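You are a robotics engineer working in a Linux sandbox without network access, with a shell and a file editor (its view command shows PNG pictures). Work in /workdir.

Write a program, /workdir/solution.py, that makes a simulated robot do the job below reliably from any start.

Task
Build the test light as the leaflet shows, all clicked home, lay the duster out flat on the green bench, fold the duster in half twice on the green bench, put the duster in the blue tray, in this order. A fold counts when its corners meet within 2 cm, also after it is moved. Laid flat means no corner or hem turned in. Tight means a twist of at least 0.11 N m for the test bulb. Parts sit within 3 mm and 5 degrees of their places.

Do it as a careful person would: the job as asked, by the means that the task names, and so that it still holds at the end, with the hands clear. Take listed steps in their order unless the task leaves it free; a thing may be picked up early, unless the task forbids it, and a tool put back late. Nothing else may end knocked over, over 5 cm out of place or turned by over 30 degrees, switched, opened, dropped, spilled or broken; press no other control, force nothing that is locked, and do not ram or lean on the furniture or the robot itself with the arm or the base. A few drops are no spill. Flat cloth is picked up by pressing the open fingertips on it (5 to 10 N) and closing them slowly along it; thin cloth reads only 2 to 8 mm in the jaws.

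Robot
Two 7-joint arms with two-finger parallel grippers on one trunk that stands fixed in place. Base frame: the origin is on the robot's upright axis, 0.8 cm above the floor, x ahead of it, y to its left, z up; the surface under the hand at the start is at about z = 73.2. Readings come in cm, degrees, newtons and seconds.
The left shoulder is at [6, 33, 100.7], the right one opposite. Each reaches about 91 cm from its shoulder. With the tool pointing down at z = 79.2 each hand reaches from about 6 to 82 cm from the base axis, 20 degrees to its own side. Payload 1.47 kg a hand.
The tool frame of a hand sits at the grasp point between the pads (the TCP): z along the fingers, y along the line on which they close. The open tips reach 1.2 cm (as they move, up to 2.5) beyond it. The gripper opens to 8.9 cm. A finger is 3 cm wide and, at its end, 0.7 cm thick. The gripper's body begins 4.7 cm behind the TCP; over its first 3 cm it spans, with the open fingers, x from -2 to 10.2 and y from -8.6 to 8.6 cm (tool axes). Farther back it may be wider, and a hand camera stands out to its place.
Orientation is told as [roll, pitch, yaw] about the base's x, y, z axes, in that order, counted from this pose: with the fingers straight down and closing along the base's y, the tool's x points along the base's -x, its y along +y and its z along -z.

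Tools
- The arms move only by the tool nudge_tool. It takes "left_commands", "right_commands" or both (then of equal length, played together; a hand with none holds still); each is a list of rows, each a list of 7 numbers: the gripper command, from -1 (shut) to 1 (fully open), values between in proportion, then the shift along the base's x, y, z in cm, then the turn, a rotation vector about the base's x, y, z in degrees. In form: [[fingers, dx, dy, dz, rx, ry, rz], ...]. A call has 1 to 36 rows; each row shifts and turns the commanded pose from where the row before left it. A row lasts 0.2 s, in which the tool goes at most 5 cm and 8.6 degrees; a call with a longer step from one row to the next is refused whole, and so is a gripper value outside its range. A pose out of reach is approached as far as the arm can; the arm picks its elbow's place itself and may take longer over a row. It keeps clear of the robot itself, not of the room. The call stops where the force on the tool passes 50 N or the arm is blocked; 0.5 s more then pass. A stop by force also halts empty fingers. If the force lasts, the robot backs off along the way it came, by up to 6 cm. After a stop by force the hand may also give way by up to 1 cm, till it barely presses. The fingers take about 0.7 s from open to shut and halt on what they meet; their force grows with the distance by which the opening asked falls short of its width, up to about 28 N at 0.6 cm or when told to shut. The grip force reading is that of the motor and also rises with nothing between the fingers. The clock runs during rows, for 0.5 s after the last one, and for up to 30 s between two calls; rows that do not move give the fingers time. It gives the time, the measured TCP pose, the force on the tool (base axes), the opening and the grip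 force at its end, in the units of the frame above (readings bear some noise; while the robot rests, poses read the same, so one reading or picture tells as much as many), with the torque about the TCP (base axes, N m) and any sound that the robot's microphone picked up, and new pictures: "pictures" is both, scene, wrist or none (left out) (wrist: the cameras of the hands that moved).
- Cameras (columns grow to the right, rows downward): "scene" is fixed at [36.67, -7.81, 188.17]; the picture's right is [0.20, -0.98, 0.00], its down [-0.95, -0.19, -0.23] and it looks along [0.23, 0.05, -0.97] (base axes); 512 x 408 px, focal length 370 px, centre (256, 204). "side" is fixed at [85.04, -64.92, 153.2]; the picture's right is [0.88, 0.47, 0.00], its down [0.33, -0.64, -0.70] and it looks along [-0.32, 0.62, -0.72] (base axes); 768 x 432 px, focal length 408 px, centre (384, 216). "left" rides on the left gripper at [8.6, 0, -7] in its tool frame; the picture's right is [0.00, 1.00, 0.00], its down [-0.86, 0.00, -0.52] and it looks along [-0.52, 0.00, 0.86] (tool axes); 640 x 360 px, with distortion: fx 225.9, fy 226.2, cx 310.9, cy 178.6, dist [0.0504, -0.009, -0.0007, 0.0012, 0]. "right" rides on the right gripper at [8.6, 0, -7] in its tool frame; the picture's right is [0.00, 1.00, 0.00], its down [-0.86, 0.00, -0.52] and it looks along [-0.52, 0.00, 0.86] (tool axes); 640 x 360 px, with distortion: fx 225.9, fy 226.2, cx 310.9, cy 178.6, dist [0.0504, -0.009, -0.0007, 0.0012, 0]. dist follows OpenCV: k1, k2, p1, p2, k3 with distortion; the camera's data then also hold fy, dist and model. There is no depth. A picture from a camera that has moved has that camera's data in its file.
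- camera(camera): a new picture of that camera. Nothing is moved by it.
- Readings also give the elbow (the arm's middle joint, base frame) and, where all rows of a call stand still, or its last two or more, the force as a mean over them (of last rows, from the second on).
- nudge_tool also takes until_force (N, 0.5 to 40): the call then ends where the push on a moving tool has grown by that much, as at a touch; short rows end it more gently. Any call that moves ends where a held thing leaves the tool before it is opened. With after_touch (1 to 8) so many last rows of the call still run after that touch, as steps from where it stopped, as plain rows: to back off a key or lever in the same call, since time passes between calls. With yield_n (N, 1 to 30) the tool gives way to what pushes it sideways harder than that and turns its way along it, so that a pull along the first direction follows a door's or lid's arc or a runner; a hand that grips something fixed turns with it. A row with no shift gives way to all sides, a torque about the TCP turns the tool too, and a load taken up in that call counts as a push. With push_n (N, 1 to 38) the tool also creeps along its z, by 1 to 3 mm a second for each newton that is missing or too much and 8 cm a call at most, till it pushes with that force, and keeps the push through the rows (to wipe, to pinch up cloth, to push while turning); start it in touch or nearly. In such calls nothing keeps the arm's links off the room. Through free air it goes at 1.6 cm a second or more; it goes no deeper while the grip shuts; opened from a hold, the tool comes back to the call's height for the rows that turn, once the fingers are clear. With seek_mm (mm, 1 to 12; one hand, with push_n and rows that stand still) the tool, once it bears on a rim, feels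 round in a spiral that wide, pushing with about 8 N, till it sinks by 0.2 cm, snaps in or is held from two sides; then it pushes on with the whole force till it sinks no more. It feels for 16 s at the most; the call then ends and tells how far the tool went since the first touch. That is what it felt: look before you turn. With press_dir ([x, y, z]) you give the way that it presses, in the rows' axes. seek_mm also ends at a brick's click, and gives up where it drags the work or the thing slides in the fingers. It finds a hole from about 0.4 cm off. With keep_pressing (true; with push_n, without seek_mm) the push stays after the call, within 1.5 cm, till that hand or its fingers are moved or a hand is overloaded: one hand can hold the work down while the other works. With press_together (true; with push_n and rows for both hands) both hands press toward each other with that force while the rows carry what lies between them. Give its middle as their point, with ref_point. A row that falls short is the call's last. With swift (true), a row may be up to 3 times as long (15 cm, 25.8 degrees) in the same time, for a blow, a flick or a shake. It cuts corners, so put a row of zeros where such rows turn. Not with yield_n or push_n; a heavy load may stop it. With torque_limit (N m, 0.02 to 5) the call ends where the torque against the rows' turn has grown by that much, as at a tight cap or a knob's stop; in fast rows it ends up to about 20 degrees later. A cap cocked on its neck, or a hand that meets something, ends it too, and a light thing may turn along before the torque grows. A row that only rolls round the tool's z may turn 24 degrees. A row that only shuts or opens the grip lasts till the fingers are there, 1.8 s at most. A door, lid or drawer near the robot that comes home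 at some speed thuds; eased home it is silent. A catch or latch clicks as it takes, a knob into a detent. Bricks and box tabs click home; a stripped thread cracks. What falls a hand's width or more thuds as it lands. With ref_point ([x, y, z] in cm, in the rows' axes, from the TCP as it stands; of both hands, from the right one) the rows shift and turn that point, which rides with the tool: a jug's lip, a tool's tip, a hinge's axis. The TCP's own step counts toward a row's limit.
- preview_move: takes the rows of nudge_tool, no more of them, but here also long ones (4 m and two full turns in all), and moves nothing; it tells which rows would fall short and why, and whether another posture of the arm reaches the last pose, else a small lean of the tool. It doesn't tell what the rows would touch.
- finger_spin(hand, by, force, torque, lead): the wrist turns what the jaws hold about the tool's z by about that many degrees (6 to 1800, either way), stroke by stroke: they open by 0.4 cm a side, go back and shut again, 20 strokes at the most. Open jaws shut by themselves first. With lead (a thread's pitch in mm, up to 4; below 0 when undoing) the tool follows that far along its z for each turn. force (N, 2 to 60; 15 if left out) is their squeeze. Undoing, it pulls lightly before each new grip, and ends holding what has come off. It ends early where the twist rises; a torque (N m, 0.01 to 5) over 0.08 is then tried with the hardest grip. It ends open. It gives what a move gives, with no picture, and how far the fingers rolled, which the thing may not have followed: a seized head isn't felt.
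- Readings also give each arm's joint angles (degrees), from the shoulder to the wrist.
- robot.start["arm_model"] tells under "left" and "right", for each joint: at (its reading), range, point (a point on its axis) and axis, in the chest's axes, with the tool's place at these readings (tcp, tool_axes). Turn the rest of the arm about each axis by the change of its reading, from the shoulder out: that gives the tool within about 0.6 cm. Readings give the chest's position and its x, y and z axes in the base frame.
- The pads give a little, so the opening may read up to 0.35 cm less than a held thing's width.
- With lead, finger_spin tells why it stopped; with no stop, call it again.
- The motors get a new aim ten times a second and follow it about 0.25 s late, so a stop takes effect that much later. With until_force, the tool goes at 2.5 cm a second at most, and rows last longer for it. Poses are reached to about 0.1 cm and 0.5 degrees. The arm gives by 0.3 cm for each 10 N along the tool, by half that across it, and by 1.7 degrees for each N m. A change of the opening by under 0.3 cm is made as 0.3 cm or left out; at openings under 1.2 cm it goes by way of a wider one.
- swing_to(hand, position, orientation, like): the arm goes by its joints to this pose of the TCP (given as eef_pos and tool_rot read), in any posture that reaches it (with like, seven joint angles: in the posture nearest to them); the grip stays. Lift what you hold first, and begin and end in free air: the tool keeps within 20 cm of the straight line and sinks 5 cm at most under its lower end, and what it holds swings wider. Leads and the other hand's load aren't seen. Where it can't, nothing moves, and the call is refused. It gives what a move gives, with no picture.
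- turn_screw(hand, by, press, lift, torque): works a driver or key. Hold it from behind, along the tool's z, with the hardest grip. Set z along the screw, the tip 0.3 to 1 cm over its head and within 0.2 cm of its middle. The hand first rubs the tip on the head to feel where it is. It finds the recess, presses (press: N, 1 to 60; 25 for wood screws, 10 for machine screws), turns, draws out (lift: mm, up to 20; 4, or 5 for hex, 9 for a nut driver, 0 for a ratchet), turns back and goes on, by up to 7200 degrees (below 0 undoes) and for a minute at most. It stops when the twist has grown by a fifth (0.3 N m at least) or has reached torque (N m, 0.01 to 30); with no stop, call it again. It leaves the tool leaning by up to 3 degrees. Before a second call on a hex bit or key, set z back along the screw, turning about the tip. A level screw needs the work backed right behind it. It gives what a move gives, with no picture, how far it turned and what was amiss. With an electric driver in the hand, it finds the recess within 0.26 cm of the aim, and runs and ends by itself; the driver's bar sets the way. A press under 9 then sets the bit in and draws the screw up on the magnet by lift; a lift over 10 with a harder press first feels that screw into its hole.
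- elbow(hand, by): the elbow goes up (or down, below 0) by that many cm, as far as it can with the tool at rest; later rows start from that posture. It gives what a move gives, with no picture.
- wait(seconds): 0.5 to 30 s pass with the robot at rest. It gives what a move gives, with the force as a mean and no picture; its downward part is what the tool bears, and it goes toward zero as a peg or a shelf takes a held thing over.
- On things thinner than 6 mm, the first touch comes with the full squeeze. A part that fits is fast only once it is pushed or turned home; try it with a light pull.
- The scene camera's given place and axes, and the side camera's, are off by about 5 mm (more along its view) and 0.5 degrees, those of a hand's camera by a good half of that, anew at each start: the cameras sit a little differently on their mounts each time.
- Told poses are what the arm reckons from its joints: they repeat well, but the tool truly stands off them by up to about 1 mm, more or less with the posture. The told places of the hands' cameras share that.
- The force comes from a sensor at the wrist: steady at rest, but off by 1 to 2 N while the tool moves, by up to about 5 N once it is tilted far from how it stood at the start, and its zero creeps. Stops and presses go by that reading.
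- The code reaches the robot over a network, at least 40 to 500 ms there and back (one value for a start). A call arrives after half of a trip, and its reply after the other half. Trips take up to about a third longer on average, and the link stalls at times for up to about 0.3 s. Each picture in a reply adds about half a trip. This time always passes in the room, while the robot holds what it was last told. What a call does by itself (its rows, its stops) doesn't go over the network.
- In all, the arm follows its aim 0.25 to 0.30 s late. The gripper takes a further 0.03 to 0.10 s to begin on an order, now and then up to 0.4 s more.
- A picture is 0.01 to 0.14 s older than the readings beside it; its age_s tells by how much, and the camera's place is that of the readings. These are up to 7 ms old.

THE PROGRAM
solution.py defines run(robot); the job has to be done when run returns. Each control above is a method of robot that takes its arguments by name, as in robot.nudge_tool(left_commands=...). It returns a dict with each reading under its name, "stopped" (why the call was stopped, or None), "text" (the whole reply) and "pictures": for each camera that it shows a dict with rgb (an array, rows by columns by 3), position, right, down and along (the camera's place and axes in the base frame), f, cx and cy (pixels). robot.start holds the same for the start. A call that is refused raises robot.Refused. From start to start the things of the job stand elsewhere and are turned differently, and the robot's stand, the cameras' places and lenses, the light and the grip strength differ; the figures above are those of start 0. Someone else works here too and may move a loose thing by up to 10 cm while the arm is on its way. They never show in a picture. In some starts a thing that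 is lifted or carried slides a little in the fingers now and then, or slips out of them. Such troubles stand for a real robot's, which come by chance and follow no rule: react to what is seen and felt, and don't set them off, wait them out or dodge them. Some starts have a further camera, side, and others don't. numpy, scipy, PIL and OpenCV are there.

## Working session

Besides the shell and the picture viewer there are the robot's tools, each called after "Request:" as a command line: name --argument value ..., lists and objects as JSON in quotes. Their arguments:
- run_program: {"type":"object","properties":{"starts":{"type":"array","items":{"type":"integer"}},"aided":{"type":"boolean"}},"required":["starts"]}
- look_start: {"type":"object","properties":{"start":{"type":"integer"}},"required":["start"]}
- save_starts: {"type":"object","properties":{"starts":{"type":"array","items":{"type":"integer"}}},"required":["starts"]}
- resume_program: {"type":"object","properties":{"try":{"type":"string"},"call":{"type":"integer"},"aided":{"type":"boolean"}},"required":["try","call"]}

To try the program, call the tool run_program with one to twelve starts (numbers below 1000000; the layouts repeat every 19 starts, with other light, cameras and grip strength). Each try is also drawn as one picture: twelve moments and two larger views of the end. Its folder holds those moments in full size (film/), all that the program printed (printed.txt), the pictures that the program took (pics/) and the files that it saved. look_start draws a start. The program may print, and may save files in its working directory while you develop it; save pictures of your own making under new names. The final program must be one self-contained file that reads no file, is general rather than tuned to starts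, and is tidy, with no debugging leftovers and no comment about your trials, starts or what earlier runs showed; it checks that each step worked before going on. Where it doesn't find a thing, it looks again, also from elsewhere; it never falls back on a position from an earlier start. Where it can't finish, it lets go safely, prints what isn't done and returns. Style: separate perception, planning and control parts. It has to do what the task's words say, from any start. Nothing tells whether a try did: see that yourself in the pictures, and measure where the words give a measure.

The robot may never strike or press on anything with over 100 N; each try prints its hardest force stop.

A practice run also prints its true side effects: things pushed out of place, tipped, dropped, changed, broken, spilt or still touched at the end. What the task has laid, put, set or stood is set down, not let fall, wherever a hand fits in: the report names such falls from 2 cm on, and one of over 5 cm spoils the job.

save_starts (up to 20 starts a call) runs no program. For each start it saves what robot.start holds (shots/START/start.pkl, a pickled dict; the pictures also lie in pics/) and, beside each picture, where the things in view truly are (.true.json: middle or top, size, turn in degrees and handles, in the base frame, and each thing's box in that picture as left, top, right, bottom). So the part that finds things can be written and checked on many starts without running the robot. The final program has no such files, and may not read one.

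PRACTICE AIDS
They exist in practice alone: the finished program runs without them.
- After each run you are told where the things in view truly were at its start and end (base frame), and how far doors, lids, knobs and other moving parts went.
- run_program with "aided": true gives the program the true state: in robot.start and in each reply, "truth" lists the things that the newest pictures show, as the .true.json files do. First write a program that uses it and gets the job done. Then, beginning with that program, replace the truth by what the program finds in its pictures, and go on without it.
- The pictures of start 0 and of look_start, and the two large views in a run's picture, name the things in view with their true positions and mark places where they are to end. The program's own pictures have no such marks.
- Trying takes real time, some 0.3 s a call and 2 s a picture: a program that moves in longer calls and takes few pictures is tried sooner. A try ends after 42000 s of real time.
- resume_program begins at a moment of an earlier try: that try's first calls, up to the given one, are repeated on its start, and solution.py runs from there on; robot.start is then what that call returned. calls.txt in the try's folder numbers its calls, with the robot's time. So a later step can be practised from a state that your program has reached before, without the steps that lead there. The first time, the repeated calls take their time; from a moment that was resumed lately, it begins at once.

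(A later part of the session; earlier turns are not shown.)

Request:
run_program --starts '[116,128,126,147,149,152,154,157,158,159,160,164]' --aided true

```text
start 116: the program ran to its end; ended at 1364 s after 677 calls; force stops 0; side effects: none; picture: runs/171_start116/film.png
truly, at the start (base frame, cm): skirt ring middle [35.4, -9.9, 75.0], turned -144.0 degrees; bulb holder middle [39.5, 15.2, 76.1], turned -82.0 degrees; test bulb middle [35.4, 6.1, 76.0], turned 133.0 degrees; switch module middle [51.9, 8.6, 75.2], turned 60.0 degrees; fuse bridge middle [46.0, 11.0, 74.8], turned 31.0 degrees; pilot neon middle [69.4, -6.5, 74.8], turned -53.0 degrees; probe terminal middle [60.6, 12.5, 74.8], turned 27.0 degrees; duster middle [56.8, 24.1, 75.8], its own corners [[51.5, 32.8, 74.2], [51.4, 22.5, 74.2], [57.4, 18.9, 77.7], [66.0, 29.5, 74.2]], 30% lying open; green bench top [62.1, -21.7, 74.1], turned -93.0 degrees; blue tray top [50.8, 52.5, 74.5], turned -93.0 degrees; solder reel middle [48.0, -33.0, 78.4], turned -93.0 degrees; folded beige shorts middle [44.6, -35.4, 76.5], turned -92.0 degrees; folded beige shorts middle [42.7, -36.8, 74.8], turned -94.0 degrees; blue tray middle [50.8, 52.5, 75.5], turned -93.0 degrees; red tape middle [41.1, -41.1, 78.3], turned -93.0 degrees; dish middle [66.2, -39.9, 75.2], turned -93.0 degrees
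truly, at the end (base frame, cm): skirt ring middle [50.9, 2.7, 79.0], turned -55.0 degrees; bulb holder middle [50.8, 2.6, 78.3], turned 7.0 degrees; test bulb middle [50.8, 2.6, 82.0], turned -147.0 degrees; switch module middle [50.5, -3.1, 77.4], turned -93.0 degrees; fuse bridge middle [52.3, -8.5, 77.4], turned 87.0 degrees; pilot neon middle [48.4, -6.5, 77.3], turned -109.0 degrees; probe terminal middle [48.2, -9.5, 77.4], turned -81.0 degrees; duster middle [51.7, 51.9, 74.7], its own corners [[44.5, 46.1, 74.9], [44.3, 46.5, 74.7], [44.3, 46.3, 74.5], [44.6, 46.7, 74.9]], 26% lying open; green bench top [62.1, -21.7, 74.1], turned -93.0 degrees; blue tray top [50.8, 52.5, 74.5], turned -93.0 degrees; red tape middle [41.1, -41.1, 78.3], turned -93.0 degrees; solder reel middle [48.0, -33.0, 78.4], turned -93.0 degrees; folded beige shorts middle [44.6, -35.4, 76.5], turned -92.0 degrees; folded beige shorts middle [42.7, -36.8, 74.8], turned -94.0 degrees; blue tray middle [50.8, 52.5, 75.5], turned -93.0 degrees; dish middle [66.2, -39.9, 75.2], turned -93.0 degrees

start 128: the program ran to its end; ended at 417 s after 259 calls; force stops 0; side effects: none; picture: runs/171_start128/film.png
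truly, at the start (base frame, cm): skirt ring middle [37.0, -24.7, 74.7], turned 80.0 degrees; bulb holder middle [64.5, -8.6, 75.8], turned -143.0 degrees; test bulb middle [70.1, -20.8, 75.7], turned 147.0 degrees; switch module middle [44.7, -21.5, 74.9], turned -136.0 degrees; fuse bridge middle [71.9, -13.7, 74.5], turned -174.0 degrees; pilot neon middle [58.8, -35.2, 74.5], turned -47.0 degrees; probe terminal middle [67.3, -30.9, 74.5], turned -88.0 degrees; duster middle [55.6, 7.5, 75.4], its own corners [[47.0, 13.5, 73.9], [50.4, 4.1, 73.9], [54.2, -4.2, 75.1], [63.9, 14.2, 73.9]], 32% lying open; green bench top [65.5, -41.6, 73.8], turned -94.0 degrees; blue tray top [55.8, 32.8, 74.2], turned -94.0 degrees; solder reel middle [51.2, -52.6, 78.1], turned -94.0 degrees; folded beige shorts middle [47.7, -55.0, 76.2], turned -93.0 degrees; blue tray middle [55.8, 32.8, 75.2], turned -94.0 degrees; folded beige shorts middle [45.8, -56.3, 74.6], turned -95.0 degrees; red tape middle [44.1, -60.6, 78.0], turned -94.0 degrees
truly, at the end (base frame, cm): skirt ring middle [54.7, -17.2, 78.7], turned -145.0 degrees; bulb holder middle [54.7, -17.1, 78.0], turned -53.0 degrees; test bulb middle [76.6, -0.3, 75.7], turned 67.0 degrees; switch module middle [44.7, -21.5, 74.9], turned -136.0 degrees; fuse bridge middle [71.9, -13.7, 74.5], turned -174.0 degrees; pilot neon middle [58.8, -35.2, 74.5], turned -47.0 degrees; probe terminal middle [67.3, -30.9, 74.5], turned -88.0 degrees; duster middle [55.6, 7.5, 75.4], its own corners [[47.0, 13.5, 73.9], [50.4, 4.1, 73.9], [54.2, -4.2, 75.1], [63.9, 14.2, 73.9]], 32% lying open; green bench top [65.5, -41.6, 73.8], turned -94.0 degrees; blue tray top [55.8, 32.8, 74.2], turned -94.0 degrees; red tape middle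 [44.1, -60.6, 78.0], turned -94.0 degrees; folded beige shorts middle [47.7, -55.0, 76.2], turned -93.0 degrees; solder reel middle [51.2, -52.6, 78.1], turned -94.0 degrees; folded beige shorts middle [45.8, -56.3, 74.6], turned -95.0 degrees; blue tray middle [55.8, 32.8, 75.2], turned -94.0 degrees; dish middle [69.2, -59.9, 74.9], turned -94.0 degrees
The test bulb: stopped (right hand): the held thing left the tool; the commanded pose is now the measured one; looking again.
Looking the bench over: swing_to was refused: it found no way there; nothing moved
Stopped because the test bulb is nowhere to be seen. Not done: fit the test bulb; fit the switch; fit the fuse bridge; fit the probe terminal; fit the pilot neon; lay the duster flat, fold it twice and put it in the tray; check the catches.

start 126: the program ran to its end; ended at 1449 s after 767 calls; force stops 0; side effects: none; picture: runs/171_start126/film.png
truly, at the start (base frame, cm): skirt ring middle [38.7, -24.3, 75.7], turned -28.0 degrees; bulb holder middle [60.7, -13.9, 76.8], turned -117.0 degrees; test bulb middle [69.2, -13.1, 76.7], turned 78.0 degrees; switch module middle [48.0, -17.3, 75.9], turned -175.0 degrees; fuse bridge middle [55.5, 4.9, 75.5], turned 29.0 degrees; pilot neon middle [69.2, -2.9, 75.5], turned -84.0 degrees; probe terminal middle [38.8, -2.8, 75.5], turned 172.0 degrees; duster middle [53.1, 16.5, 76.5], its own corners [[43.3, 20.3, 74.9], [48.2, 11.2, 74.9], [52.7, 5.4, 74.9], [59.4, 22.8, 74.9]], 35% lying open; green bench top [69.0, -25.7, 74.8], turned -79.0 degrees; blue tray top [40.4, 43.6, 75.2], turned -79.0 degrees; solder reel middle [58.0, -40.0, 79.1], turned -79.0 degrees
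truly, at the end (base frame, cm): skirt ring middle [52.2, -4.8, 79.7], turned 109.0 degrees; bulb holder middle [52.2, -4.8, 79.0], turned -30.0 degrees; test bulb middle [52.2, -4.8, 82.7], turned 113.0 degrees; switch module middle [53.3, -10.4, 78.2], turned 101.0 degrees; fuse bridge middle [56.2, -15.2, 78.1], turned -79.0 degrees; pilot neon middle [52.0, -14.2, 78.1], turned 163.0 degrees; probe terminal middle [52.5, -17.1, 78.1], turned -37.0 degrees; duster middle [39.5, 42.9, 75.5], its own corners [[47.9, 38.5, 75.4], [47.4, 39.3, 75.3], [47.9, 39.0, 75.3], [47.4, 38.8, 75.5]], 26% lying open; green bench top [69.0, -25.7, 74.8], turned -79.0 degrees; blue tray top [40.4, 43.6, 75.2], turned -79.0 degrees; red tape middle [53.2, -49.6, 79.0], turned -79.0 degrees; blue tray middle [40.4, 43.6, 76.2], turned -79.0 degrees; folded beige shorts middle [55.2, -43.2, 77.2], turned -78.0 degrees; solder reel middle [58.0, -40.0, 79.1], turned -79.0 degrees; folded beige shorts middle [53.7, -45.0, 75.6], turned -81.0 degrees; dish middle [77.3, -42.4, 75.9], turned -79.0 degrees

start 147: the program ran to its end; ended at 1150 s after 694 calls; force stops 0; side effects: none; picture: runs/171_start147/film.png
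truly, at the start (base frame, cm): skirt ring middle [37.0, -24.7, 75.6], turned 80.0 degrees; bulb holder middle [64.5, -8.6, 76.7], turned -143.0 degrees; test bulb middle [70.1, -20.8, 76.6], turned 147.0 degrees; switch module middle [44.7, -21.5, 75.9], turned -136.0 degrees; fuse bridge middle [71.9, -13.7, 75.4], turned -174.0 degrees; pilot neon middle [58.8, -35.2, 75.4], turned -47.0 degrees; probe terminal middle [67.3, -30.9, 75.4], turned -88.0 degrees; duster middle [55.6, 7.5, 76.3], its own corners [[47.0, 13.5, 74.8], [50.4, 4.1, 74.8], [54.2, -4.2, 76.0], [63.9, 14.2, 74.8]], 32% lying open; green bench top [65.5, -41.6, 74.7], turned -94.0 degrees; blue tray top [55.8, 32.8, 75.1], turned -94.0 degrees; blue tray middle [55.8, 32.8, 76.1], turned -94.0 degrees; solder reel middle [51.2, -52.6, 79.0], turned -94.0 degrees; folded beige shorts middle [47.7, -55.0, 77.1], turned -93.0 degrees
truly, at the end (base frame, cm): skirt ring middle [61.4, -19.9, 77.9], turned 6.0 degrees; bulb holder middle [61.0, -19.4, 78.2], turned -153.0 degrees; test bulb middle [63.2, -22.2, 77.3], turned 34.0 degrees; switch module middle [54.3, -22.8, 78.1], turned -94.0 degrees; fuse bridge middle [55.9, -28.2, 78.0], turned -95.0 degrees; pilot neon middle [52.1, -26.1, 78.0], turned 77.0 degrees; probe terminal middle [51.8, -29.1, 78.0], turned 58.0 degrees; duster middle [55.6, 7.5, 76.3], its own corners [[47.0, 13.5, 74.8], [50.4, 4.1, 74.8], [54.2, -4.2, 76.0], [63.9, 14.2, 74.8]], 32% lying open; green bench top [65.5, -41.6, 74.7], turned -94.0 degrees; blue tray top [55.8, 32.8, 75.1], turned -94.0 degrees; red tape middle [44.1, -60.6, 78.9], turned -94.0 degrees; folded beige shorts middle [47.7, -55.0, 77.1], turned -93.0 degrees; solder reel middle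 [51.2, -52.6, 79.0], turned -94.0 degrees; folded beige shorts middle [45.8, -56.3, 75.5], turned -95.0 degrees; blue tray middle [55.8, 32.8, 76.1], turned -94.0 degrees; dish middle [69.2, -59.9, 75.8], turned -94.0 degrees
The pilot neon: it didn't click home; looking again.
The pilot neon: it didn't click home; looking again.
The pilot neon: it isn't in the fingers; looking again.
Stopped because it isn't in the fingers. Not done: lay the duster flat, fold it twice and put it in the tray; check the catches.

start 149: the program ran to its end; ended at 1293 s after 752 calls; force stops 0; side effects: none; picture: runs/171_start149/film.png
truly, at the start (base frame, cm): skirt ring middle [36.4, 0.4, 74.8], turned -64.0 degrees; bulb holder middle [54.6, 24.3, 75.9], turned 142.0 degrees; test bulb middle [41.4, 13.3, 75.8], turned 180.0 degrees; switch module middle [35.3, 30.5, 75.0], turned 71.0 degrees; fuse bridge middle [44.9, 21.2, 74.6], turned 59.0 degrees; pilot neon middle [65.0, 25.9, 74.6], turned 72.0 degrees; probe terminal middle [67.9, 19.6, 74.6], turned -24.0 degrees; duster middle [48.5, 39.1, 75.4], its own corners [[38.8, 40.5, 73.9], [46.3, 34.9, 74.0], [50.8, 37.5, 77.0], [50.8, 50.3, 74.1]], 29% lying open; green bench top [67.2, -4.9, 73.9], turned -78.0 degrees; blue tray top [36.8, 63.7, 74.3], turned -78.0 degrees; solder reel middle [56.6, -19.5, 78.2], turned -78.0 degrees; folded beige shorts middle [54.0, -22.7, 76.3], turned -76.0 degrees; folded beige shorts middle [52.5, -24.6, 74.6], turned -79.0 degrees; red tape middle [52.1, -29.2, 78.0], turned -78.0 degrees; blue tray middle [36.8, 63.7, 75.3], turned -78.0 degrees; dish middle [76.0, -21.4, 75.0], turned -78.0 degrees
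truly, at the end (base frame, cm): skirt ring middle [49.9, 15.6, 78.8], turned 10.0 degrees; bulb holder middle [49.9, 15.6, 78.1], turned -144.0 degrees; test bulb middle [49.9, 15.6, 81.8], turned 105.0 degrees; switch module middle [51.2, 10.0, 77.2], turned -78.0 degrees; fuse bridge middle [54.3, 5.3, 77.2], turned -77.0 degrees; pilot neon middle [50.0, 6.2, 77.1], turned -73.0 degrees; probe terminal middle [50.6, 3.2, 77.2], turned -20.0 degrees; duster middle [37.2, 65.0, 74.6], its own corners [[44.4, 59.1, 74.4], [44.5, 59.3, 74.3], [43.7, 58.4, 74.9], [43.9, 60.0, 74.6]], 27% lying open; green bench top [67.2, -4.9, 73.9], turned -78.0 degrees; blue tray top [36.8, 63.7, 74.3], turned -78.0 degrees; red tape middle [52.1, -29.2, 78.0], turned -78.0 degrees; blue tray middle [36.8, 63.7, 75.3], turned -78.0 degrees; folded beige shorts middle [54.0, -22.7, 76.3], turned -76.0 degrees; folded beige shorts middle [52.5, -24.6, 74.6], turned -79.0 degrees; solder reel middle [56.6, -19.5, 78.2], turned -78.0 degrees; dish middle [76.0, -21.4, 75.0], turned -78.0 degrees
The probe terminal: it isn't in the fingers; looking again.
The duster: there is no room to turn it; looking again.

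start 152: the program ran to its end; ended at 1036 s after 610 calls; force stops 0; side effects: none; picture: runs/171_start152/film.png
truly, at the start (base frame, cm): skirt ring middle [49.9, 7.2, 73.9], turned -20.0 degrees; bulb holder middle [47.7, -13.7, 75.0], turned -111.0 degrees; test bulb middle [46.7, -5.9, 74.9], turned -150.0 degrees; switch module middle [41.1, -17.2, 74.2], turned -87.0 degrees; fuse bridge middle [73.8, -14.7, 73.7], turned 166.0 degrees; pilot neon middle [56.5, 2.7, 73.7], turned -66.0 degrees; probe terminal middle [74.8, -7.2, 73.7], turned -104.0 degrees; duster middle [63.7, 20.2, 74.9], its own corners [[54.6, 23.7, 73.1], [59.8, 17.1, 73.1], [67.5, 6.4, 74.2], [69.7, 28.3, 73.1]], 32% lying open; green bench top [69.8, -27.5, 73.0], turned -94.0 degrees; blue tray top [60.3, 47.0, 73.4], turned -94.0 degrees; solder reel middle [55.4, -38.4, 77.3], turned -94.0 degrees; folded beige shorts middle [52.0, -40.7, 75.4], turned -93.0 degrees; folded beige shorts middle [50.0, -42.1, 73.8], turned -96.0 degrees; red tape middle [48.3, -46.4, 77.2], turned -94.0 degrees
truly, at the end (base frame, cm): skirt ring middle [59.1, -2.9, 77.9], turned 47.0 degrees; bulb holder middle [59.1, -2.9, 77.2], turned -44.0 degrees; test bulb middle [59.1, -2.9, 80.9], turned 75.0 degrees; switch module middle [58.7, -8.6, 76.4], turned -94.0 degrees; fuse bridge middle [60.3, -14.0, 76.3], turned 86.0 degrees; pilot neon middle [56.4, -11.9, 76.3], turned -106.0 degrees; probe terminal middle [56.2, -14.9, 76.3], turned -109.0 degrees; duster middle [61.2, 46.2, 73.7], its own corners [[53.9, 40.7, 73.9], [53.9, 41.1, 73.6], [53.7, 40.7, 73.5], [54.1, 41.1, 73.9]], 26% lying open; green bench top [69.8, -27.5, 73.0], turned -94.0 degrees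; blue tray top [60.3, 47.0, 73.4], turned -94.0 degrees; red tape middle [48.3, -46.4, 77.2], turned -94.0 degrees; folded beige shorts middle [52.0, -40.7, 75.4], turned -93.0 degrees; solder reel middle [55.4, -38.4, 77.3], turned -94.0 degrees; folded beige shorts middle [50.0, -42.1, 73.8], turned -96.0 degrees; blue tray middle [60.3, 47.0, 74.4], turned -94.0 degrees; dish middle [73.4, -45.8, 74.1], turned -94.0 degrees

start 154: the program ran to its end; ended at 1286 s after 766 calls; force stops 0; side effects: none; picture: runs/171_start154/film.png
truly, at the start (base frame, cm): skirt ring middle [35.4, -9.8, 75.7], turned -144.0 degrees; bulb holder middle [39.5, 15.2, 76.8], turned -82.0 degrees; test bulb middle [35.4, 6.1, 76.7], turned 133.0 degrees; switch module middle [51.9, 8.6, 75.9], turned 60.0 degrees; fuse bridge middle [45.9, 11.0, 75.5], turned 31.0 degrees; pilot neon middle [69.4, -6.5, 75.5], turned -53.0 degrees; probe terminal middle [60.6, 12.5, 75.5], turned 27.0 degrees; duster middle [56.8, 24.1, 76.5], its own corners [[51.5, 32.8, 74.8], [51.4, 22.5, 74.8], [57.3, 19.0, 78.3], [66.0, 29.5, 74.8]], 30% lying open; green bench top [62.1, -21.7, 74.8], turned -93.0 degrees; blue tray top [50.8, 52.5, 75.2], turned -93.0 degrees; solder reel middle [48.0, -33.0, 79.1], turned -93.0 degrees; folded beige shorts middle [44.7, -35.4, 77.2], turned -92.0 degrees; folded beige shorts middle [42.7, -36.8, 75.5], turned -94.0 degrees; red tape middle [41.1, -41.1, 78.9], turned -93.0 degrees; leaflet middle [84.2, -0.6, 88.0], turned -94.0 degrees
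truly, at the end (base frame, cm): skirt ring middle [50.9, 2.6, 79.7], turned -73.0 degrees; bulb holder middle [50.8, 2.6, 79.0], turned -11.0 degrees; test bulb middle [50.8, 2.6, 82.7], turned -162.0 degrees; switch module middle [50.5, -3.1, 78.1], turned -93.0 degrees; fuse bridge middle [52.3, -8.4, 78.1], turned 87.0 degrees; pilot neon middle [48.4, -6.4, 78.0], turned -116.0 degrees; probe terminal middle [48.2, -9.4, 78.1], turned -105.0 degrees; duster middle [51.8, 53.1, 75.4], its own corners [[44.9, 59.7, 75.3], [44.8, 58.6, 75.4], [44.7, 58.7, 75.5], [45.1, 59.7, 75.2]], 26% lying open; green bench top [62.1, -21.7, 74.8], turned -93.0 degrees; blue tray top [50.8, 52.5, 75.2], turned -93.0 degrees; red tape middle [41.1, -41.1, 78.9], turned -93.0 degrees; solder reel middle [48.0, -33.0, 79.1], turned -93.0 degrees; folded beige shorts middle [44.7, -35.4, 77.2], turned -92.0 degrees; folded beige shorts middle [42.7, -36.8, 75.5], turned -94.0 degrees; blue tray middle [50.8, 52.5, 76.2], turned -93.0 degrees; dish middle [66.2, -39.9, 75.9], turned -93.0 degrees
The fuse bridge: it has moved; looking again.

start 157: the program ran to its end; ended at 1127 s after 664 calls; force stops 0; side effects: none; picture: runs/171_start157/film.png
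truly, at the start (base frame, cm): skirt ring middle [34.1, -12.0, 75.6], turned -160.0 degrees; bulb holder middle [29.0, -4.1, 76.7], turned -80.0 degrees; test bulb middle [33.4, 5.0, 76.6], turned -70.0 degrees; switch module middle [57.0, -8.7, 75.8], turned -85.0 degrees; fuse bridge middle [56.2, 11.4, 75.4], turned 114.0 degrees; pilot neon middle [35.3, -5.8, 75.4], turned -128.0 degrees; probe terminal middle [56.9, -20.8, 75.4], turned -84.0 degrees; duster middle [44.5, 18.4, 76.4], its own corners [[37.2, 25.3, 76.6], [37.8, 15.9, 74.7], [40.6, 6.2, 77.5], [52.0, 22.4, 74.7]], 33% lying open; green bench top [56.7, -27.3, 74.7], turned -94.0 degrees; blue tray top [46.3, 47.0, 75.1], turned -94.0 degrees; leaflet middle [73.6, -11.8, 87.9], turned -103.0 degrees; solder reel middle [42.4, -38.4, 79.0], turned -94.0 degrees; folded beige shorts middle [39.0, -40.8, 77.1], turned -92.0 degrees; folded beige shorts middle [37.1, -42.1, 75.4], turned -95.0 degrees; blue tray middle [46.3, 47.0, 76.1], turned -94.0 degrees; red tape middle [35.4, -46.5, 78.8], turned -94.0 degrees
truly, at the end (base frame, cm): skirt ring middle [45.6, -2.9, 79.6], turned -70.0 degrees; bulb holder middle [45.7, -2.9, 78.9], turned 10.0 degrees; test bulb middle [45.7, -2.9, 82.6], turned 133.0 degrees; switch module middle [45.3, -8.5, 78.0], turned -94.0 degrees; fuse bridge middle [47.0, -14.0, 78.0], turned -94.0 degrees; pilot neon middle [43.1, -11.9, 77.9], turned -117.0 degrees; probe terminal middle [42.9, -14.9, 78.0], turned 174.0 degrees; duster middle [47.2, 47.8, 75.3], its own corners [[40.3, 53.6, 75.3], [40.3, 53.9, 75.2], [40.1, 54.0, 75.1], [40.3, 53.4, 75.4]], 26% lying open; green bench top [56.7, -27.3, 74.7], turned -94.0 degrees; blue tray top [46.3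, 47.0, 75.1], turned -94.0 degrees; red tape middle [35.4, -46.5, 78.8], turned -94.0 degrees; solder reel middle [42.4, -38.4, 79.0], turned -94.0 degrees; blue tray middle [46.3, 47.0, 76.1], turned -94.0 degrees; folded beige shorts middle [39.0, -40.8, 77.1], turned -92.0 degrees; folded beige shorts middle [37.1, -42.1, 75.4], turned -95.0 degrees; dish middle [60.5, -45.6, 75.8], turned -94.0 degrees

start 158: the program ran to its end; ended at 1212 s after 686 calls; force stops 0; side effects: none; picture: runs/171_start158/film.png
truly, at the start (base frame, cm): skirt ring middle [47.5, -4.3, 74.1], turned 3.0 degrees; bulb holder middle [40.4, -2.6, 75.2], turned -11.0 degrees; test bulb middle [72.0, 1.7, 75.2], turned 21.0 degrees; switch module middle [41.1, -23.0, 74.4], turned 96.0 degrees; fuse bridge middle [62.0, 1.8, 73.9], turned -10.0 degrees; pilot neon middle [47.3, 10.0, 73.9], turned 140.0 degrees; probe terminal middle [36.1, -18.9, 73.9], turned -36.0 degrees; duster middle [52.6, 18.7, 75.1], its own corners [[45.4, 25.4, 73.3], [49.7, 16.0, 73.4], [53.0, 5.6, 76.8], [63.3, 25.9, 73.3]], 36% lying open; green bench top [67.9, -27.5, 73.2], turned -87.0 degrees; blue tray top [49.5, 45.3, 73.6], turned -87.0 degrees; solder reel middle [55.0, -40.1, 77.6], turned -87.0 degrees; folded beige shorts middle [51.9, -42.8, 75.7], turned -86.0 degrees; folded beige shorts middle [50.1, -44.4, 74.0], turned -89.0 degrees; red tape middle [48.9, -48.9, 77.4], turned -87.0 degrees; blue tray middle [49.5, 45.3, 74.6], turned -87.0 degrees
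truly, at the end (base frame, cm): skirt ring middle [54.3, -4.3, 78.2], turned 93.0 degrees; bulb holder middle [54.3, -4.4, 77.5], turned 79.0 degrees; test bulb middle [54.3, -4.4, 81.2], turned 139.0 degrees; switch module middle [54.6, -10.1, 76.6], turned 93.0 degrees; fuse bridge middle [56.9, -15.3, 76.6], turned 93.0 degrees; pilot neon middle [52.8, -13.7, 76.5], turned -121.0 degrees; probe terminal middle [52.9, -16.6, 76.6], turned -32.0 degrees; duster middle [49.9, 45.1, 73.9], its own corners [[43.6, 38.4, 73.8], [44.1, 37.9, 73.9], [44.0, 38.0, 73.9], [44.0, 38.5, 73.7]], 26% lying open; green bench top [67.9, -27.5, 73.2], turned -87.0 degrees; blue tray top [49.5, 45.3, 73.6], turned -87.0 degrees; red tape middle [48.9, -48.9, 77.4], turned -87.0 degrees; blue tray middle [49.5, 45.3, 74.6], turned -87.0 degrees; folded beige shorts middle [51.9, -42.8, 75.7], turned -86.0 degrees; folded beige shorts middle [50.1, -44.4, 74.0], turned -89.0 degrees; solder reel middle [55.0, -40.1, 77.6], turned -87.0 degrees; dish middle [73.8, -45.2, 74.3], turned -87.0 degrees
The switch: stopped (right hand): the held thing left the tool; the commanded pose is now the measured one; looking again.

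start 159: the program ran to its end; ended at 1307 s after 664 calls; force stops 0; side effects: none; picture: runs/171_start159/film.png
truly, at the start (base frame, cm): skirt ring middle [47.0, 3.4, 74.9], turned 119.0 degrees; bulb holder middle [46.3, -4.8, 76.0], turned 66.0 degrees; test bulb middle [66.3, 1.5, 75.9], turned -125.0 degrees; switch module middle [52.9, -5.7, 75.1], turned 42.0 degrees; fuse bridge middle [78.1, -13.2, 74.7], turned 59.0 degrees; pilot neon middle [70.1, -20.6, 74.7], turned -152.0 degrees; probe terminal middle [70.7, -11.9, 74.7], turned -110.0 degrees; duster middle [55.4, 21.6, 75.9], its own corners [[44.8, 24.7, 74.1], [52.3, 17.6, 74.1], [59.9, 9.3, 75.2], [58.6, 29.7, 74.2]], 32% lying open; green bench top [77.3, -24.1, 74.0], turned -79.0 degrees; blue tray top [48.9, 45.3, 74.4], turned -79.0 degrees; blue tray middle [48.9, 45.3, 75.4], turned -79.0 degrees; solder reel middle [66.2, -38.4, 78.3], turned -79.0 degrees; folded beige shorts middle [63.5, -41.6, 76.4], turned -78.0 degrees
truly, at the end (base frame, cm): skirt ring middle [60.7, -3.2, 78.9], turned -151.0 degrees; bulb holder middle [60.6, -3.2, 78.2], turned 156.0 degrees; test bulb middle [60.6, -3.2, 81.9], turned 109.0 degrees; switch module middle [61.6, -8.8, 77.4], turned 100.0 degrees; fuse bridge middle [64.6, -13.6, 77.3], turned 100.0 degrees; pilot neon middle [60.3, -12.6, 77.3], turned 28.0 degrees; probe terminal middle [60.9, -15.5, 77.3], turned -118.0 degrees; duster middle [49.7, 45.5, 74.9], its own corners [[44.6, 37.6, 74.7], [44.2, 38.6, 74.6], [44.2, 38.1, 74.5], [44.5, 38.3, 75.0]], 24% lying open; green bench top [77.3, -24.1, 74.0], turned -79.0 degrees; blue tray top [48.9, 45.3, 74.4], turned -79.0 degrees; blue tray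 middle [48.9, 45.3, 75.4], turned -79.0 degrees; red tape middle [61.4, -48.0, 78.2], turned -79.0 degrees; folded beige shorts middle [63.5, -41.6, 76.4], turned -78.0 degrees; folded beige shorts middle [61.9, -43.4, 74.8], turned -81.0 degrees; solder reel middle [66.2, -38.4, 78.3], turned -79.0 degrees

start 160: the program ran to its end; ended at 1316 s after 706 calls; force stops 0; side effects: none; picture: runs/171_start160/film.png
truly, at the start (base frame, cm): skirt ring middle [42.4, 8.3, 74.2], turned 146.0 degrees; bulb holder middle [40.4, -16.7, 75.3], turned 95.0 degrees; test bulb middle [59.8, -1.3, 75.2], turned 77.0 degrees; switch module middle [43.1, -6.6, 74.4], turned -167.0 degrees; fuse bridge middle [72.6, -8.4, 74.0], turned -174.0 degrees; pilot neon middle [74.3, -25.4, 74.0], turned -142.0 degrees; probe terminal middle [64.0, 7.9, 74.0], turned -40.0 degrees; duster middle [51.1, 13.9, 75.2], its own corners [[43.7, 21.1, 73.4], [48.2, 12.1, 73.5], [53.3, 9.7, 76.4], [55.9, 21.2, 73.3]], 29% lying open; green bench top [66.9, -23.2, 73.3], turned -88.0 degrees; blue tray top [48.8, 49.6, 73.7], turned -88.0 degrees; solder reel middle [53.9, -35.8, 77.6], turned -88.0 degrees; blue tray middle [48.8, 49.6, 74.7], turned -88.0 degrees; folded beige shorts middle [50.7, -38.5, 75.7], turned -86.0 degrees; folded beige shorts middle [48.9, -40.0, 74.0], turned -89.0 degrees; red tape middle [47.7, -44.5, 77.4], turned -88.0 degrees
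truly, at the end (base frame, cm): skirt ring middle [53.4, 0.0, 78.2], turned -123.0 degrees; bulb holder middle [53.4, 0.0, 77.5], turned -173.0 degrees; test bulb middle [53.4, 0.0, 81.2], turned 132.0 degrees; switch module middle [53.6, -5.7, 76.6], turned -88.0 degrees; fuse bridge middle [55.8, -11.0, 76.6], turned 92.0 degrees; pilot neon middle [51.8, -9.3, 76.5], turned -98.0 degrees; probe terminal middle [51.9, -12.3, 76.6], turned -88.0 degrees; duster middle [49.8, 50.3, 74.0], its own corners [[42.3, 56.1, 73.8], [42.4, 55.6, 73.9], [42.4, 55.6, 74.3], [42.6, 56.0, 73.7]], 26% lying open; green bench top [66.9, -23.2, 73.3], turned -88.0 degrees; blue tray top [48.8, 49.6, 73.7], turned -88.0 degrees; red tape middle [47.7, -44.5, 77.4], turned -88.0 degrees; blue tray middle [48.8, 49.6, 74.7], turned -88.0 degrees; folded beige shorts middle [50.7, -38.5, 75.7], turned -86.0 degrees; solder reel middle [53.9, -35.8, 77.6], turned -88.0 degrees; folded beige shorts middle [48.9, -40.0, 74.0], turned -89.0 degrees; dish middle [72.6, -41.0, 74.4], turned -88.0 degrees

start 164: the program ran to its end; ended at 1399 s after 826 calls; force stops 0; side effects: none; picture: runs/171_start164/film.png
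truly, at the start (base frame, cm): skirt ring middle [38.7, -24.3, 75.8], turned -28.0 degrees; bulb holder middle [60.7, -13.9, 76.9], turned -117.0 degrees; test bulb middle [69.2, -13.1, 76.8], turned 78.0 degrees; switch module middle [48.0, -17.3, 76.0], turned -175.0 degrees; fuse bridge middle [55.5, 4.9, 75.6], turned 29.0 degrees; pilot neon middle [69.2, -2.9, 75.6], turned -84.0 degrees; probe terminal middle [38.8, -2.8, 75.6], turned 172.0 degrees; duster middle [53.1, 16.5, 76.5], its own corners [[43.3, 20.3, 74.9], [48.2, 11.2, 75.0], [52.7, 5.4, 74.9], [59.4, 22.8, 75.0]], 35% lying open; green bench top [69.0, -25.7, 74.9], turned -79.0 degrees; blue tray top [40.4, 43.6, 75.3], turned -79.0 degrees; solder reel middle [58.0, -40.0, 79.2], turned -79.0 degrees; blue tray middle [40.4, 43.6, 76.3], turned -79.0 degrees; folded beige shorts middle [55.2, -43.2, 77.3], turned -78.0 degrees; folded beige shorts middle [53.7, -45.0, 75.6], turned -81.0 degrees; red tape middle [53.2, -49.6, 79.0], turned -79.0 degrees
truly, at the end (base frame, cm): skirt ring middle [52.2, -4.8, 79.8], turned 56.0 degrees; bulb holder middle [52.2, -4.8, 79.1], turned -52.0 degrees; test bulb middle [52.2, -4.8, 82.8], turned 84.0 degrees; switch module middle [53.3, -10.4, 78.2], turned -79.0 degrees; fuse bridge middle [56.2, -15.2, 78.2], turned 101.0 degrees; pilot neon middle [52.0, -14.2, 78.1], turned 48.0 degrees; probe terminal middle [52.5, -17.1, 78.2], turned -96.0 degrees; duster middle [41.1, 44.6, 75.5], its own corners [[48.1, 38.6, 75.5], [48.5, 39.5, 75.5], [47.7, 38.5, 75.8], [48.0, 38.9, 75.4]], 26% lying open; green bench top [69.0, -25.7, 74.9], turned -79.0 degrees; blue tray top [40.4, 43.6, 75.3], turned -79.0 degrees; red tape middle [53.2,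 -49.6, 79.0], turned -79.0 degrees; blue tray middle [40.4, 43.6, 76.3], turned -79.0 degrees; folded beige shorts middle [55.2, -43.2, 77.3], turned -78.0 degrees; solder reel middle [58.0, -40.0, 79.2], turned -79.0 degrees; folded beige shorts middle [53.7, -45.0, 75.6], turned -81.0 degrees; dish middle [77.3, -42.4, 76.0], turned -79.0 degrees
```

```bash
cd /workdir; ./dg.sh 171 | grep . | cut -c1-260; cat src/75_build.py
```

```text
116(2) 7p t980 7f0: [0.17 0.17] f1=0.37 f1=0.44 [0.21] f2=0.71 f2=1.12 [0.32] f2=0.64 
126(12) 7p t1158 5f0: [0.15 0.15] f1=1.14 [0.2] f2=0.88 f2=1.00 [0.32] f2=0.95 
128(14) 2p t200 0f0: 
147(14) 7p t1124 0f0: 
149(16) 7p t989 8f0: {#667 there is no room to turn it} [0.16 0.16] f1=1.56 f1=1.80 [0.19] f2=1.52 f2=1.51 [0.32] f2=1.64 
152(0) 7p t764 5f0: [0.16 0.16] f1=0.81 [0.2] f2=0.52 f2=1.08 [0.32] f2=0.69 
154(2) 7p t963 7f0: [0.14 0.14] f1=0.66 f1=0.73 [0.22] f2=1.31 f2=1.29 [0.32] f2=1.16 
157(5) 7p t854 5f0: [0.15 0.15] f1=0.79 f1=0.68 [0.18] f2=0.79 f2=0.90 [0.33] f2=0.70 
158(6) 7p t900 7f0: [0.15 0.15] f1=0.85 f1=0.88 [0.18] f2=1.00 f2=1.04 [0.33] f2=0.71 
159(7) 7p t994 5f0: [0.16 0.16] f1=0.85 f1=0.83 [0.2] f2=1.02 f2=1.39 [0.32] f2=1.08 
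160(8) 7p t1000 5f0: [0.16 0.16] f1=0.57 f1=0.73 [0.2] f2=0.77 f2=0.91 [0.31] f2=0.75 
164(12) 7p t1121 6f0: [0.16 0.12] f1=1.78 f1=1.49 [0.2] f2=1.45 f2=1.53 [0.32] f2=1.32 
class Builder:
    """Fits the parts of the test light, one after another."""

    def __init__(self, cell):
        self.cell, self.scene, self.sounds = cell, cell.scene, cell.link.sounds
        reaches = [length(hand.shoulder[:2] - HOLDER.seat[:2, 3]) for hand in cell.hands]
        self.main = cell.left if reaches[0] < reaches[1] and reaches[1] > 64 else cell.right
        self.hand, self.doubted, self.heard = cell.use(self.main), [], 0

    def fit(self, part):
        """Works on the part until it is home. One that twice won't click is taken out of its seat and set in again."""
        just_seated, tries = False, 0
        for _ in self.cell.rounds(16):
            try:
                if not just_seated or part in (RING, BULB):
                    self.locate(part)
                just_seated = False
                if is_in_seat(part, self.scene.poses[part]) and tries < 2:
                    tries += 1
                    self.secure(part)
                    return
                if part is BULB and tries:
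                    break
                just_seated, tries = self.advance(part), 0
            except Mishap as mishap:
                print(f"The {part.name}: {mishap}; looking again.")
                self.hand.let_go()
        raise Failure(f"the {part.name} can't be fitted")

    def locate(self, part):
        """Looks closely where the part should be; if it isn't there, ever more widely, under the duster and in its seat."""
        last_seen = part.middle(self.scene.poses[part])[:2] if part in self.scene.poses else np.array([0, 15])
        searches = (None, False), (self.hand, False), (self.hand, True), (self.cell.other(self.hand), True)
        for hand, wide in searches:
            if hand:
                self.hand = self.cell.use(hand)
                if wide:
                    self.uncover(last_seen)
                self.cell.survey(hand, wide)
            if part in self.scene.poses and self.inspect(part):
                return
        self.scene.poses[part] = part.seat
        if not self.inspect(part):
            raise Failure(f"the {part.name} is nowhere to be seen")

    def uncover(self, place):
        """Slides the duster away from the place, if it lies near enough to hide a part that was there."""
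        try:
            views = [self.cell.look(self.hand, slab(24, 24, 0, 1) + at_height(place + (0, y), 0), 27) for y in (0, 14)]
            duster = Outline.find(views, "yellow", 1, place - 30, place + 30)
            if duster and length(duster.points - place).min() < 10:
                self.scene.update_clutter(views, ground=("green", "yellow"))
                space, hem = self.scene.space(more=[self.hand.stands]), duster.points[np.argmin(length(duster.points - place))]
                start, end = hem + np.outer((6, 16), unit(duster.middle - hem))
                self.hand.drag(space, plan_turn(space, self.hand, start, [end], 0), TURN_OPENING)
        except Mishap as mishap:
            print(f"Looking under the duster: {mishap}.")

    def inspect(self, part):
        """Takes close views until it is clear how the part lies. False if it isn't there."""
        pose, views = self.scene.poses[part], []
        on_board = support(part.middle(pose)) > 0
        for side in (None, 0, 180, 90, -90):
            middle = part.middle(pose)
            if not side:
                toward = bearing(pose[:3, 2]) if abs(pose[2, 2]) < 0.7 else self.hand.outward(middle) + 180
            direction = UP if side is None else at_height(heading(toward + side), 1)
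            around = slab(*[part.size.max() + 1] * 2, -1, 1) + middle
            try:
                views.append(self.cell.look(self.hand, around, 12.5 + part.size.max() * 0.7, direction))
            except Mishap:
                continue
            finder = self.scene.finder(part, views)
            if on_board and len(views) == 1:
                continue
            if is_in_seat(part, pose):
                seated = finder.refine(pose, resting=False, stride=0.2)
                if is_in_seat(part, seated) and finder.quality(seated) > 0.6:
                    self.scene.poses[part] = seated
                    return True
            resting, margin = finder.fit(middle)
            if len(views) > 1 and (on_board or finder.quality(resting) < 0.75):
                guesses = [pose, resting] + ([finder.fit(middle, HOLDER_TOP)[0]] if on_board else [])
                free = max((finder.refine(finder.refine(guess), resting=False) for guess in guesses), key=finder.overlap)
                if finder.overlap(free) > 1.05 * finder.overlap(resting):
                    resting, margin = free, 1
            pose = resting
            if finder.quality(pose) < 0.4:
                return False
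            top_is_known = len(views) > 2 or not part.is_marked or finder.marks(pose) > 0.3
            if len(views) > 1 and top_is_known and margin > 0.025 and finder.quality(pose) > 0.7:
                break
        self.scene.poses[part] = pose
        return bool(views) and finder.quality(pose) > 0.55

    def advance(self, part):
        """Brings the part one step nearer to its seat with whichever hand can, and tells whether it is in it now."""
        hand, plan = next(((hand, plan) for hand, plan in self.options(part) if plan is not None), (None, None))
        if plan is None:
            del self.scene.poses[part]
            raise Mishap("there is no way to take it")
        if hand is not self.hand:
            self.hand = self.cell.use(hand)
        elif isinstance(plan, Transfer):
            return self.carry(part, plan)
        else:
            self.drag(part, *plan)
        return False

    def options(self, part):
        """Hands, each with what it can do for the part or with None, the most useful first."""
        hands = self.hand, self.cell.other(self.hand)
        planners = [TransferPlanner(self.scene, hand, part, self.scene.poses[part]) for hand in hands]
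        for next_hand, planner in itertools.product((self.main, self.cell.other(self.main)), planners):
            yield planner.hand, planner.step(next_hand)
        for hand in hands:
            yield hand, plan_drag(self.scene, hand, part)
        for planner in planners:
            yield planner.hand, next(planner.relocations(self.main), None)

    def drag(self, part, start, end):
        hand = self.hand
        hand.travel(self.scene.space(), raised(start, 3), 0)
        hand.rest()
        hand.touch(start, 0.3, 0.3)
        hand.bear(4)
        hand.nudge((end - start)[:3, 3], count=8)
        hand.move(raised(hand.pose, 3), step=1)
        self.scene.poses[part] = shifted(self.scene.poses[part], (end - start)[:3, 3] / 2)

    def carry(self, part, transfer):
        """Takes the part, sets it down and tells whether that was in its seat. If it won't go there, it is put back."""
        hand, space = self.hand, self.scene.space(without=[part])
        self.take(part, transfer)
        load = apply(inverse(transfer.grip), part.skin[::4])
        for goal, into_seat in ((transfer.goal, transfer.into_seat), (transfer.start, False)):
            place, depth = goal @ transfer.grip, part.seat_depth * into_seat
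            hand.travel(space, raised(place, depth + 1.5), load=load)
            hand.rest()
            self.check_grip(transfer)
            self.heard = len(self.sounds)
            if self.set_down(part, place, into_seat):
                self.check_grip(transfer)
                hand.fingers(hand.opening + 0.4, *[transfer.width + 0.9] * 2)
                self.scene.poses[part] = goal
                hand.move(raised(hand.pose, 3.5), step=1.5)
                return into_seat
            hand.move(raised(hand.pose, 3), step=1.5)
        raise Mishap("it can't be set down")

    def take(self, part, transfer):
        """Grips the part and lifts it. A last look may call that off once, if the part seems to have moved."""
        hand, pick = self.hand, transfer.start @ transfer.grip
        hand.travel(self.scene.space(), raised(pick, 3.5), transfer.opening)
        hand.rest()
        finder = self.scene.finder(part, [hand.view()])
        pose = finder.refine(transfer.start, stride=0.2)
        has_moved = finder.quality(pose) < 0.35 or length((pose @ transfer.grip - pick)[:3, 3]) > 0.5
        if has_moved and not any(length(part.middle(transfer.start) - place) < 0.3 for place in self.doubted):
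            self.doubted.append(part.middle(transfer.start))
            raise Mishap("it has moved")
        with hand.venturing(pick):
            if hand.touch(pick, 0, 0.3, force=5, step=0.5) > 0.3:
                raise Mishap("the fingers met something")
            hand.fingers(transfer.width + 0.4, 0, 0)
            self.check_grip(transfer)
        hand.move(raised(pick, 3.5), step=1.5)

    def check_grip(self, transfer):
        if not 0.72 * transfer.width < self.hand.opening < transfer.width + 0.35:
            raise Mishap("it isn't in the fingers")

    def set_down(self, part, place, into_seat):
        """Lowers the held part until it bears, and tells whether it got to its place."""
        hand, enough = self.hand, {RING: 0.75, BULB: 1.1}.get(part, 0.36)
        height = hand.touch(place, 1, 0.3, force=2.5)
        if not into_seat:
            return height < 1.2
        for spiral in (4, 8):
            if height > enough:
                hand.fingers(0, 0, 0, push=10, seek_mm=spiral)
                before, height = height, hand.pose[2, 3] - place[2, 3]
                if before - height > 0.5 * part.seat_depth:
                    return height > -0.7
        return -0.7 < height < enough

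    def secure(self, part):
        """Clicks or screws home a part that stands in its seat."""
        self.hand = self.cell.use(self.main)
        if part is BULB:
            self.screw_in()
        elif part is not RING:
            self.press_home(part)
        self.scene.poses[part] = TIGHT_BULB if part is BULB else part.seat
        self.scene.fitted.append(part)
        self.heard = len(self.sounds)

    def has_clicked(self):
        """Whether the catch of the part in work was last heard to shut."""
        return self.sounds[self.heard:][-1:] == ["snap"]

    def are_catches_shut(self):
        """Whether every catch that was heard to spring was heard to shut again."""
        return self.sounds.count("snap") - self.sounds.count("pop") >= sum(part in RIMS for part in self.scene.fitted)

    def check_catches(self):
        """A knock on the bulb may spring the holder's catch. Then the bulb is tightened and the catch shut once more."""
        if not self.are_catches_shut():
            self.hand = self.cell.use(self.main)
            self.screw_in()

    def press_home(self, part):
        """Sets the fingertips on the part's top and pushes until it has clicked."""
        hand, opening = self.hand, 1.4 * (part is HOLDER)
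        press = plan_press(self.scene.space([part], board=False), hand, apply(part.seat, UP * part.size[2]), opening)
        hand.travel(self.scene.space(), raised(press, 2), opening)
        hand.rest()
        if not -0.45 < hand.touch(press, 0.6, 0.3) < 0.55:
            raise Mishap("it doesn't stand in its seat")
        hand.bear(41, until=self.has_clicked)
        hand.bear(3)
        hand.move(raised(hand.pose, 2.5), step=1.5)
        if not self.has_clicked():
            raise Mishap("it didn't click home")

    def screw_in(self):
        """Turns the bulb stroke by stroke until it resists a firm twist, and leaves the holder's catch shut."""
        hand = self.hand
        globe, lowest = apply(BULB.seat, UP * GLOBE_HEIGHT), TIGHT_BULB[2, 3] + GLOBE_HEIGHT
        globe[2] = np.clip(apply(self.scene.poses[BULB], UP * GLOBE_HEIGHT)[2], lowest, globe[2])
        stroke = plan_stroke(self.scene.space(without=[BULB]), hand, globe)
        middle, angle = stroke[len(stroke) // 2], 8 * (len(stroke) - 1)
        self.centre_bulb(globe, stroke)
        for _ in self.cell.rounds(1100 // angle + 4):
            self.grip_bulb(globe, stroke[0], 16)
            height = hand.pose[2, 3]
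            stop = hand.nudge(-UP * BULB_PITCH * angle / 360, -UP * angle, len(stroke) - 1, torque_limit=0.08)
            globe[2] = max(globe[2] - height + hand.pose[2, 3], lowest)
            self.release_bulb()
            self.latch_holder(middle)
            if "torque" in stop:
                is_tight = self.wring(globe, middle)
                if self.latch_holder(middle) and is_tight:
                    hand.move(raised(hand.pose, 4), step=1.5)
                    return
        raise Mishap("it doesn't get tight")

    def centre_bulb(self, globe, stroke):
        """Rights a bulb that leans in the holder by turning the loosely closed fingers round it."""
        hand, ends = self.hand, globe_grip(globe + 0.2 * UP, stroke[[-1, 0]])
        hand.travel(self.scene.space(), ends[0], 8)
        hand.fingers(7, 6, 5.4, 4.9, 4.9)
        hand.nudge(twist=UP * 8 * (len(stroke) - 1), count=len(stroke) - 1)

    def grip_bulb(self, globe, rotation, push, until=lambda: False):
        hand = self.hand
        hand.move(globe_grip(globe, rotation))
        hand.rest()
        hand.fingers(4.8, 0, 0)
        if abs(hand.opening - 2 * GLOBE_RADIUS) > 0.5:
            raise Mishap("it isn't in the fingers")
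        hand.bear(push, until)

    def release_bulb(self):
        self.hand.bear(0)
        self.hand.fingers(6, 6)

    def wring(self, globe, rotation):
        """Turns the bulb on in small steps, and tells whether it took clearly more twist than counts as tight."""
        self.grip_bulb(globe, rotation, 24)
        twists = [0]
        while len(twists) < 13 and sum(twists[-2:]) < 3.2 * TIGHT_TWIST:
            self.hand.nudge(twist=-UP * 2.5)
            twists.append(self.hand.twist)
        self.release_bulb()
        return np.mean(twists[-2:]) > 1.3 * TIGHT_TWIST

    def latch_holder(self, rotation):
        """Turning the bulb may spring the holder's catch. This shuts it, with the fingertips on the skirt ring."""
        over_ring = apply(RING.seat, UP * (RING.size[2] + 1.8))
        for angle in (0, 40, -40):
            if not self.are_catches_shut():
                self.grip_bulb(over_ring, turn(UP * angle) @ rotation, 41, until=self.are_catches_shut)
                self.release_bulb()
        return self.are_catches_shut()
```

```bash
cd /workdir && cat src/70_cell.py; tail -32 runs/171_start128/log.txt | cut -c1-200
```

```text
class Workcell:
    """Both hands at the bench, with what they have seen of it. One hand works while the other is parked."""

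    def __init__(self, link):
        self.link = link
        self.left, self.right = self.hands = Hand(link, "left"), Hand(link, "right")
        self.scene, self.parked = None, []

    def other(self, hand):
        return self.right if hand is self.left else self.left

    def rounds(self, count):
        """Counts the rounds of a step, as long as there is time for the job."""
        for number in range(count):
            if self.link.reading["clock"] > TIME_LIMIT:
                raise Failure("the job takes too long")
            yield number

    def find_bench(self):
        """Finds the board, which sets the work frame: first roughly, then closely with each hand."""
        for shift in ((0, 0, 0), (-6, 0, 4), (14, 0, 0)):
            for hand in self.hands if any(shift) else ():
                hand.move(shifted(hand.aim, shift))
            picture = self.link.call("camera", camera="scene")["pictures"]["scene"]
            views = [hand.view() for hand in self.hands] + [View(picture, View.told_pose(picture))]
            frame, share = find_board(views, (15, -65), (100, 65), USUAL_BENCH_HEIGHT + np.arange(-3, 4), range(-45, 46, 3), 0.5)
            if share > 0.45:
                break
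        else:
            raise Failure("the test light's board is nowhere to be seen")
        self.left.frame = self.right.frame = frame
        for hand in (self.right, self.left):
            self.scene = Scene([view.placed_in(self.right.frame) for view in views])
            self.park(hand)
            self.use(hand)

    def park(self, hand):
        if hand not in self.parked:
            space = self.scene.space()
            hand.travel(space, space.parking(hand))
            self.parked.append(hand)

    def use(self, hand):
        """Gets the other hand out of the way and this one ready."""
        self.park(self.other(hand))
        self.parked = [self.other(hand)]
        for attempt in range(3):
            if not hand.is_calibrated:
                try:
                    self.calibrate(hand, attempt)
                except Mishap as mishap:
                    print(f"Finding the board with the {hand.side} hand: {mishap}")
        if not hand.is_calibrated:
            raise Failure("the board can't be measured")
        return hand

    def look(self, hand, points, distance, direction=UP, roll=None):
        """A view of the points through the hand's camera."""
        space = self.scene.space(more=[hand.stands])
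        for roll in (roll, 0, 80, -80):
            with suppress(NoWay):
                hand.travel(space, space.viewpoint(hand, points, distance, direction, roll), FULL_OPENING)
                hand.rest()
                return hand.view()
        raise Mishap("there is no clear way for the hand's camera")

    def calibrate(self, hand, attempt):
        """Measures the board's place for this hand, and its camera's mount, from two far and five near views."""
        top, outward = BOARD[1::2], hand.outward((0, 0)) + 50 * attempt
        views = [self.look(hand, top * [2, 1.5, 1], 29, roll=-40 + 30 * attempt)]
        board, share = find_board(views, (-22, -28), (22, 28), np.arange(-3.5, 4, 0.5), range(-8, 9), 0.25)
        if share < 0.35:
            raise Mishap("the board isn't where it seemed to be")
        hand.frame, views = hand.frame @ board, [views[0].placed_in(board)]
        for distance, roll, side, slant in ((28, 40, 180, 0.35), (17, 110, 90, 0.5), (17, 55, 180, 0.5), (17, 0, 0, 0),
                                            (17, -55, -90, 0.5), (17, -110, 180, 0.5)):
            views.append(self.look(hand, top, distance, at_height(heading(outward + side) * slant, 1), roll))
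        board, hand.mount = calibrate(views, hand.told_mount)
        hand.frame, hand.is_calibrated = hand.frame @ board, True
        if not self.other(hand).is_calibrated:
            self.other(hand).frame = hand.frame

    def survey(self, hand, wide=False):
        """Looks the bench over for the loose parts and the clutter."""
        xs, ys = ((-13, 3, 18), (-26, -4, 18, 38)) if wide else ((-11, 12), (-9, 15))
        patches = [slab(20, 30, 0, 1) + (x, y, 0) for row, x in enumerate(xs) for y in ys[::1 - 2 * (row % 2)]]
        views = []
        for patch in patches:
            try:
                views.append(self.look(hand, patch, 27))
            except Mishap as mishap:
                print(f"Looking the bench over: {mishap}")
        if not views:
            raise Mishap("the bench can't be looked over")
        self.scene.update(views, (-30, ys[0] - 17), (xs[-1] + 12, ys[-1] + 17))


  90 cal #48 left [ 0.01 -0.01 -0.91] [-0.34 -0.12 -0.15]
 122 survey #61 v20 False [('lder', 9, 14), ('ring', -17, -4), ('bulb', 16, 2), ('itch', -10, 0), ('idge', 17, 10), ('inal', 14, -8), ('neon', 5, -13)]
 134 inspect #67 v22 holder True [ 9.19 14.44  2.  ] t0 y-90 true [ 9.23 14.38  1.94] t0
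 135  plan right 0>0 w3.8 o5.6 grip[0.   0.   4.43] to [0.  5.2]
 145  took #74 3.32
 152  over #78 v24 [ 0.   -0.02  2.1 ] true [0.05 5.13 6.24] t0
 155  set True 1 [0.02 0.04 0.18] [0.18 0.31 0.2 ]
 170    #89 heard: snap
 174  pressed #92 [ 0.03 -0.09 -0.08]
 174 STATE holder #92 t152
 183 inspect #100 v26 t ring True [-17.09  -3.63   0.9 ] t0 y-90 true [-17.09  -3.58   0.84] t0
 183  plan right 0>0 w4.6 o6.4 grip[0.   0.   2.49] to [0.  5.2]
 195  took #107 4.56
 204  over #111 v28 [0.05 0.01 3.74] true [0.05 5.13 8.64] t0
 209  set True 1 [ 0.05  0.01 -0.05] [-0.01  0.1   0.8 ]
 220 inspect #122 v30 t ring True [0.02 5.16 4.96] t3 y48 true [0.05 5.13 4.84] t0
 220 STATE ring #122 t200
 227 inspect #128 v32 t bulb True [15.7   2.48  1.93] t80 y104 true [15.66  2.6   1.84] t80
 230  plan right 18>18 w4.5 o6.3 grip[-0.32  1.26  5.79] to [-3.2 15. ]
 241  took #135 4.44
 245    # 137 swing_to STOPPED stopped (right hand): the held thing left the tool; the commanded pose is now the measured one
 245 PRINT #137 The test bulb: stopped (right hand): the held thing left the tool; the commanded pose is now the measured one; looking again.
 251 inspect #142 v34 t bulb False [15.7   2.48  1.93] t80 y104 true [20.73 23.5   1.84] t80
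 271 survey #154 v38 False [('itch', -10, 0), ('idge', 17, 10), ('inal', 14, -8), ('neon', 5, -13)]
 291    # 170 swing_to was refused: it found no way there; nothing moved
 294    # 172 swing_to was refused: it found no way there; nothing moved
 296 PRINT #173 Looking the bench over: swing_to was refused: it found no way there; nothing moved
 337 survey #199 v51 True [('itch', -10, 0), ('idge', 17, 10), ('inal', 14, -8), ('neon', 5, -13)]
 412 survey #243 v65 True [('bulb', 21, 24), ('itch', 0, 5), ('idge', 17, 10), ('inal', 14, -8), ('neon', 5, -13)]
 423 inspect #246 v66 t bulb False [20.75 23.54  1.93] t80 y-79 true [20.64 23.52  1.91] t80
 438 inspect #257 v69 t bulb False [0.   5.2  8.64] t0 y0 true [20.64 23.52  1.91] t80
 438 PRINT #257 Stopped because the test bulb is nowhere to be seen. Not done: fit the test bulb; fit the switch; fit the fuse bridge; fit the probe terminal; fit the pilot neon; lay the duster flat, 
```

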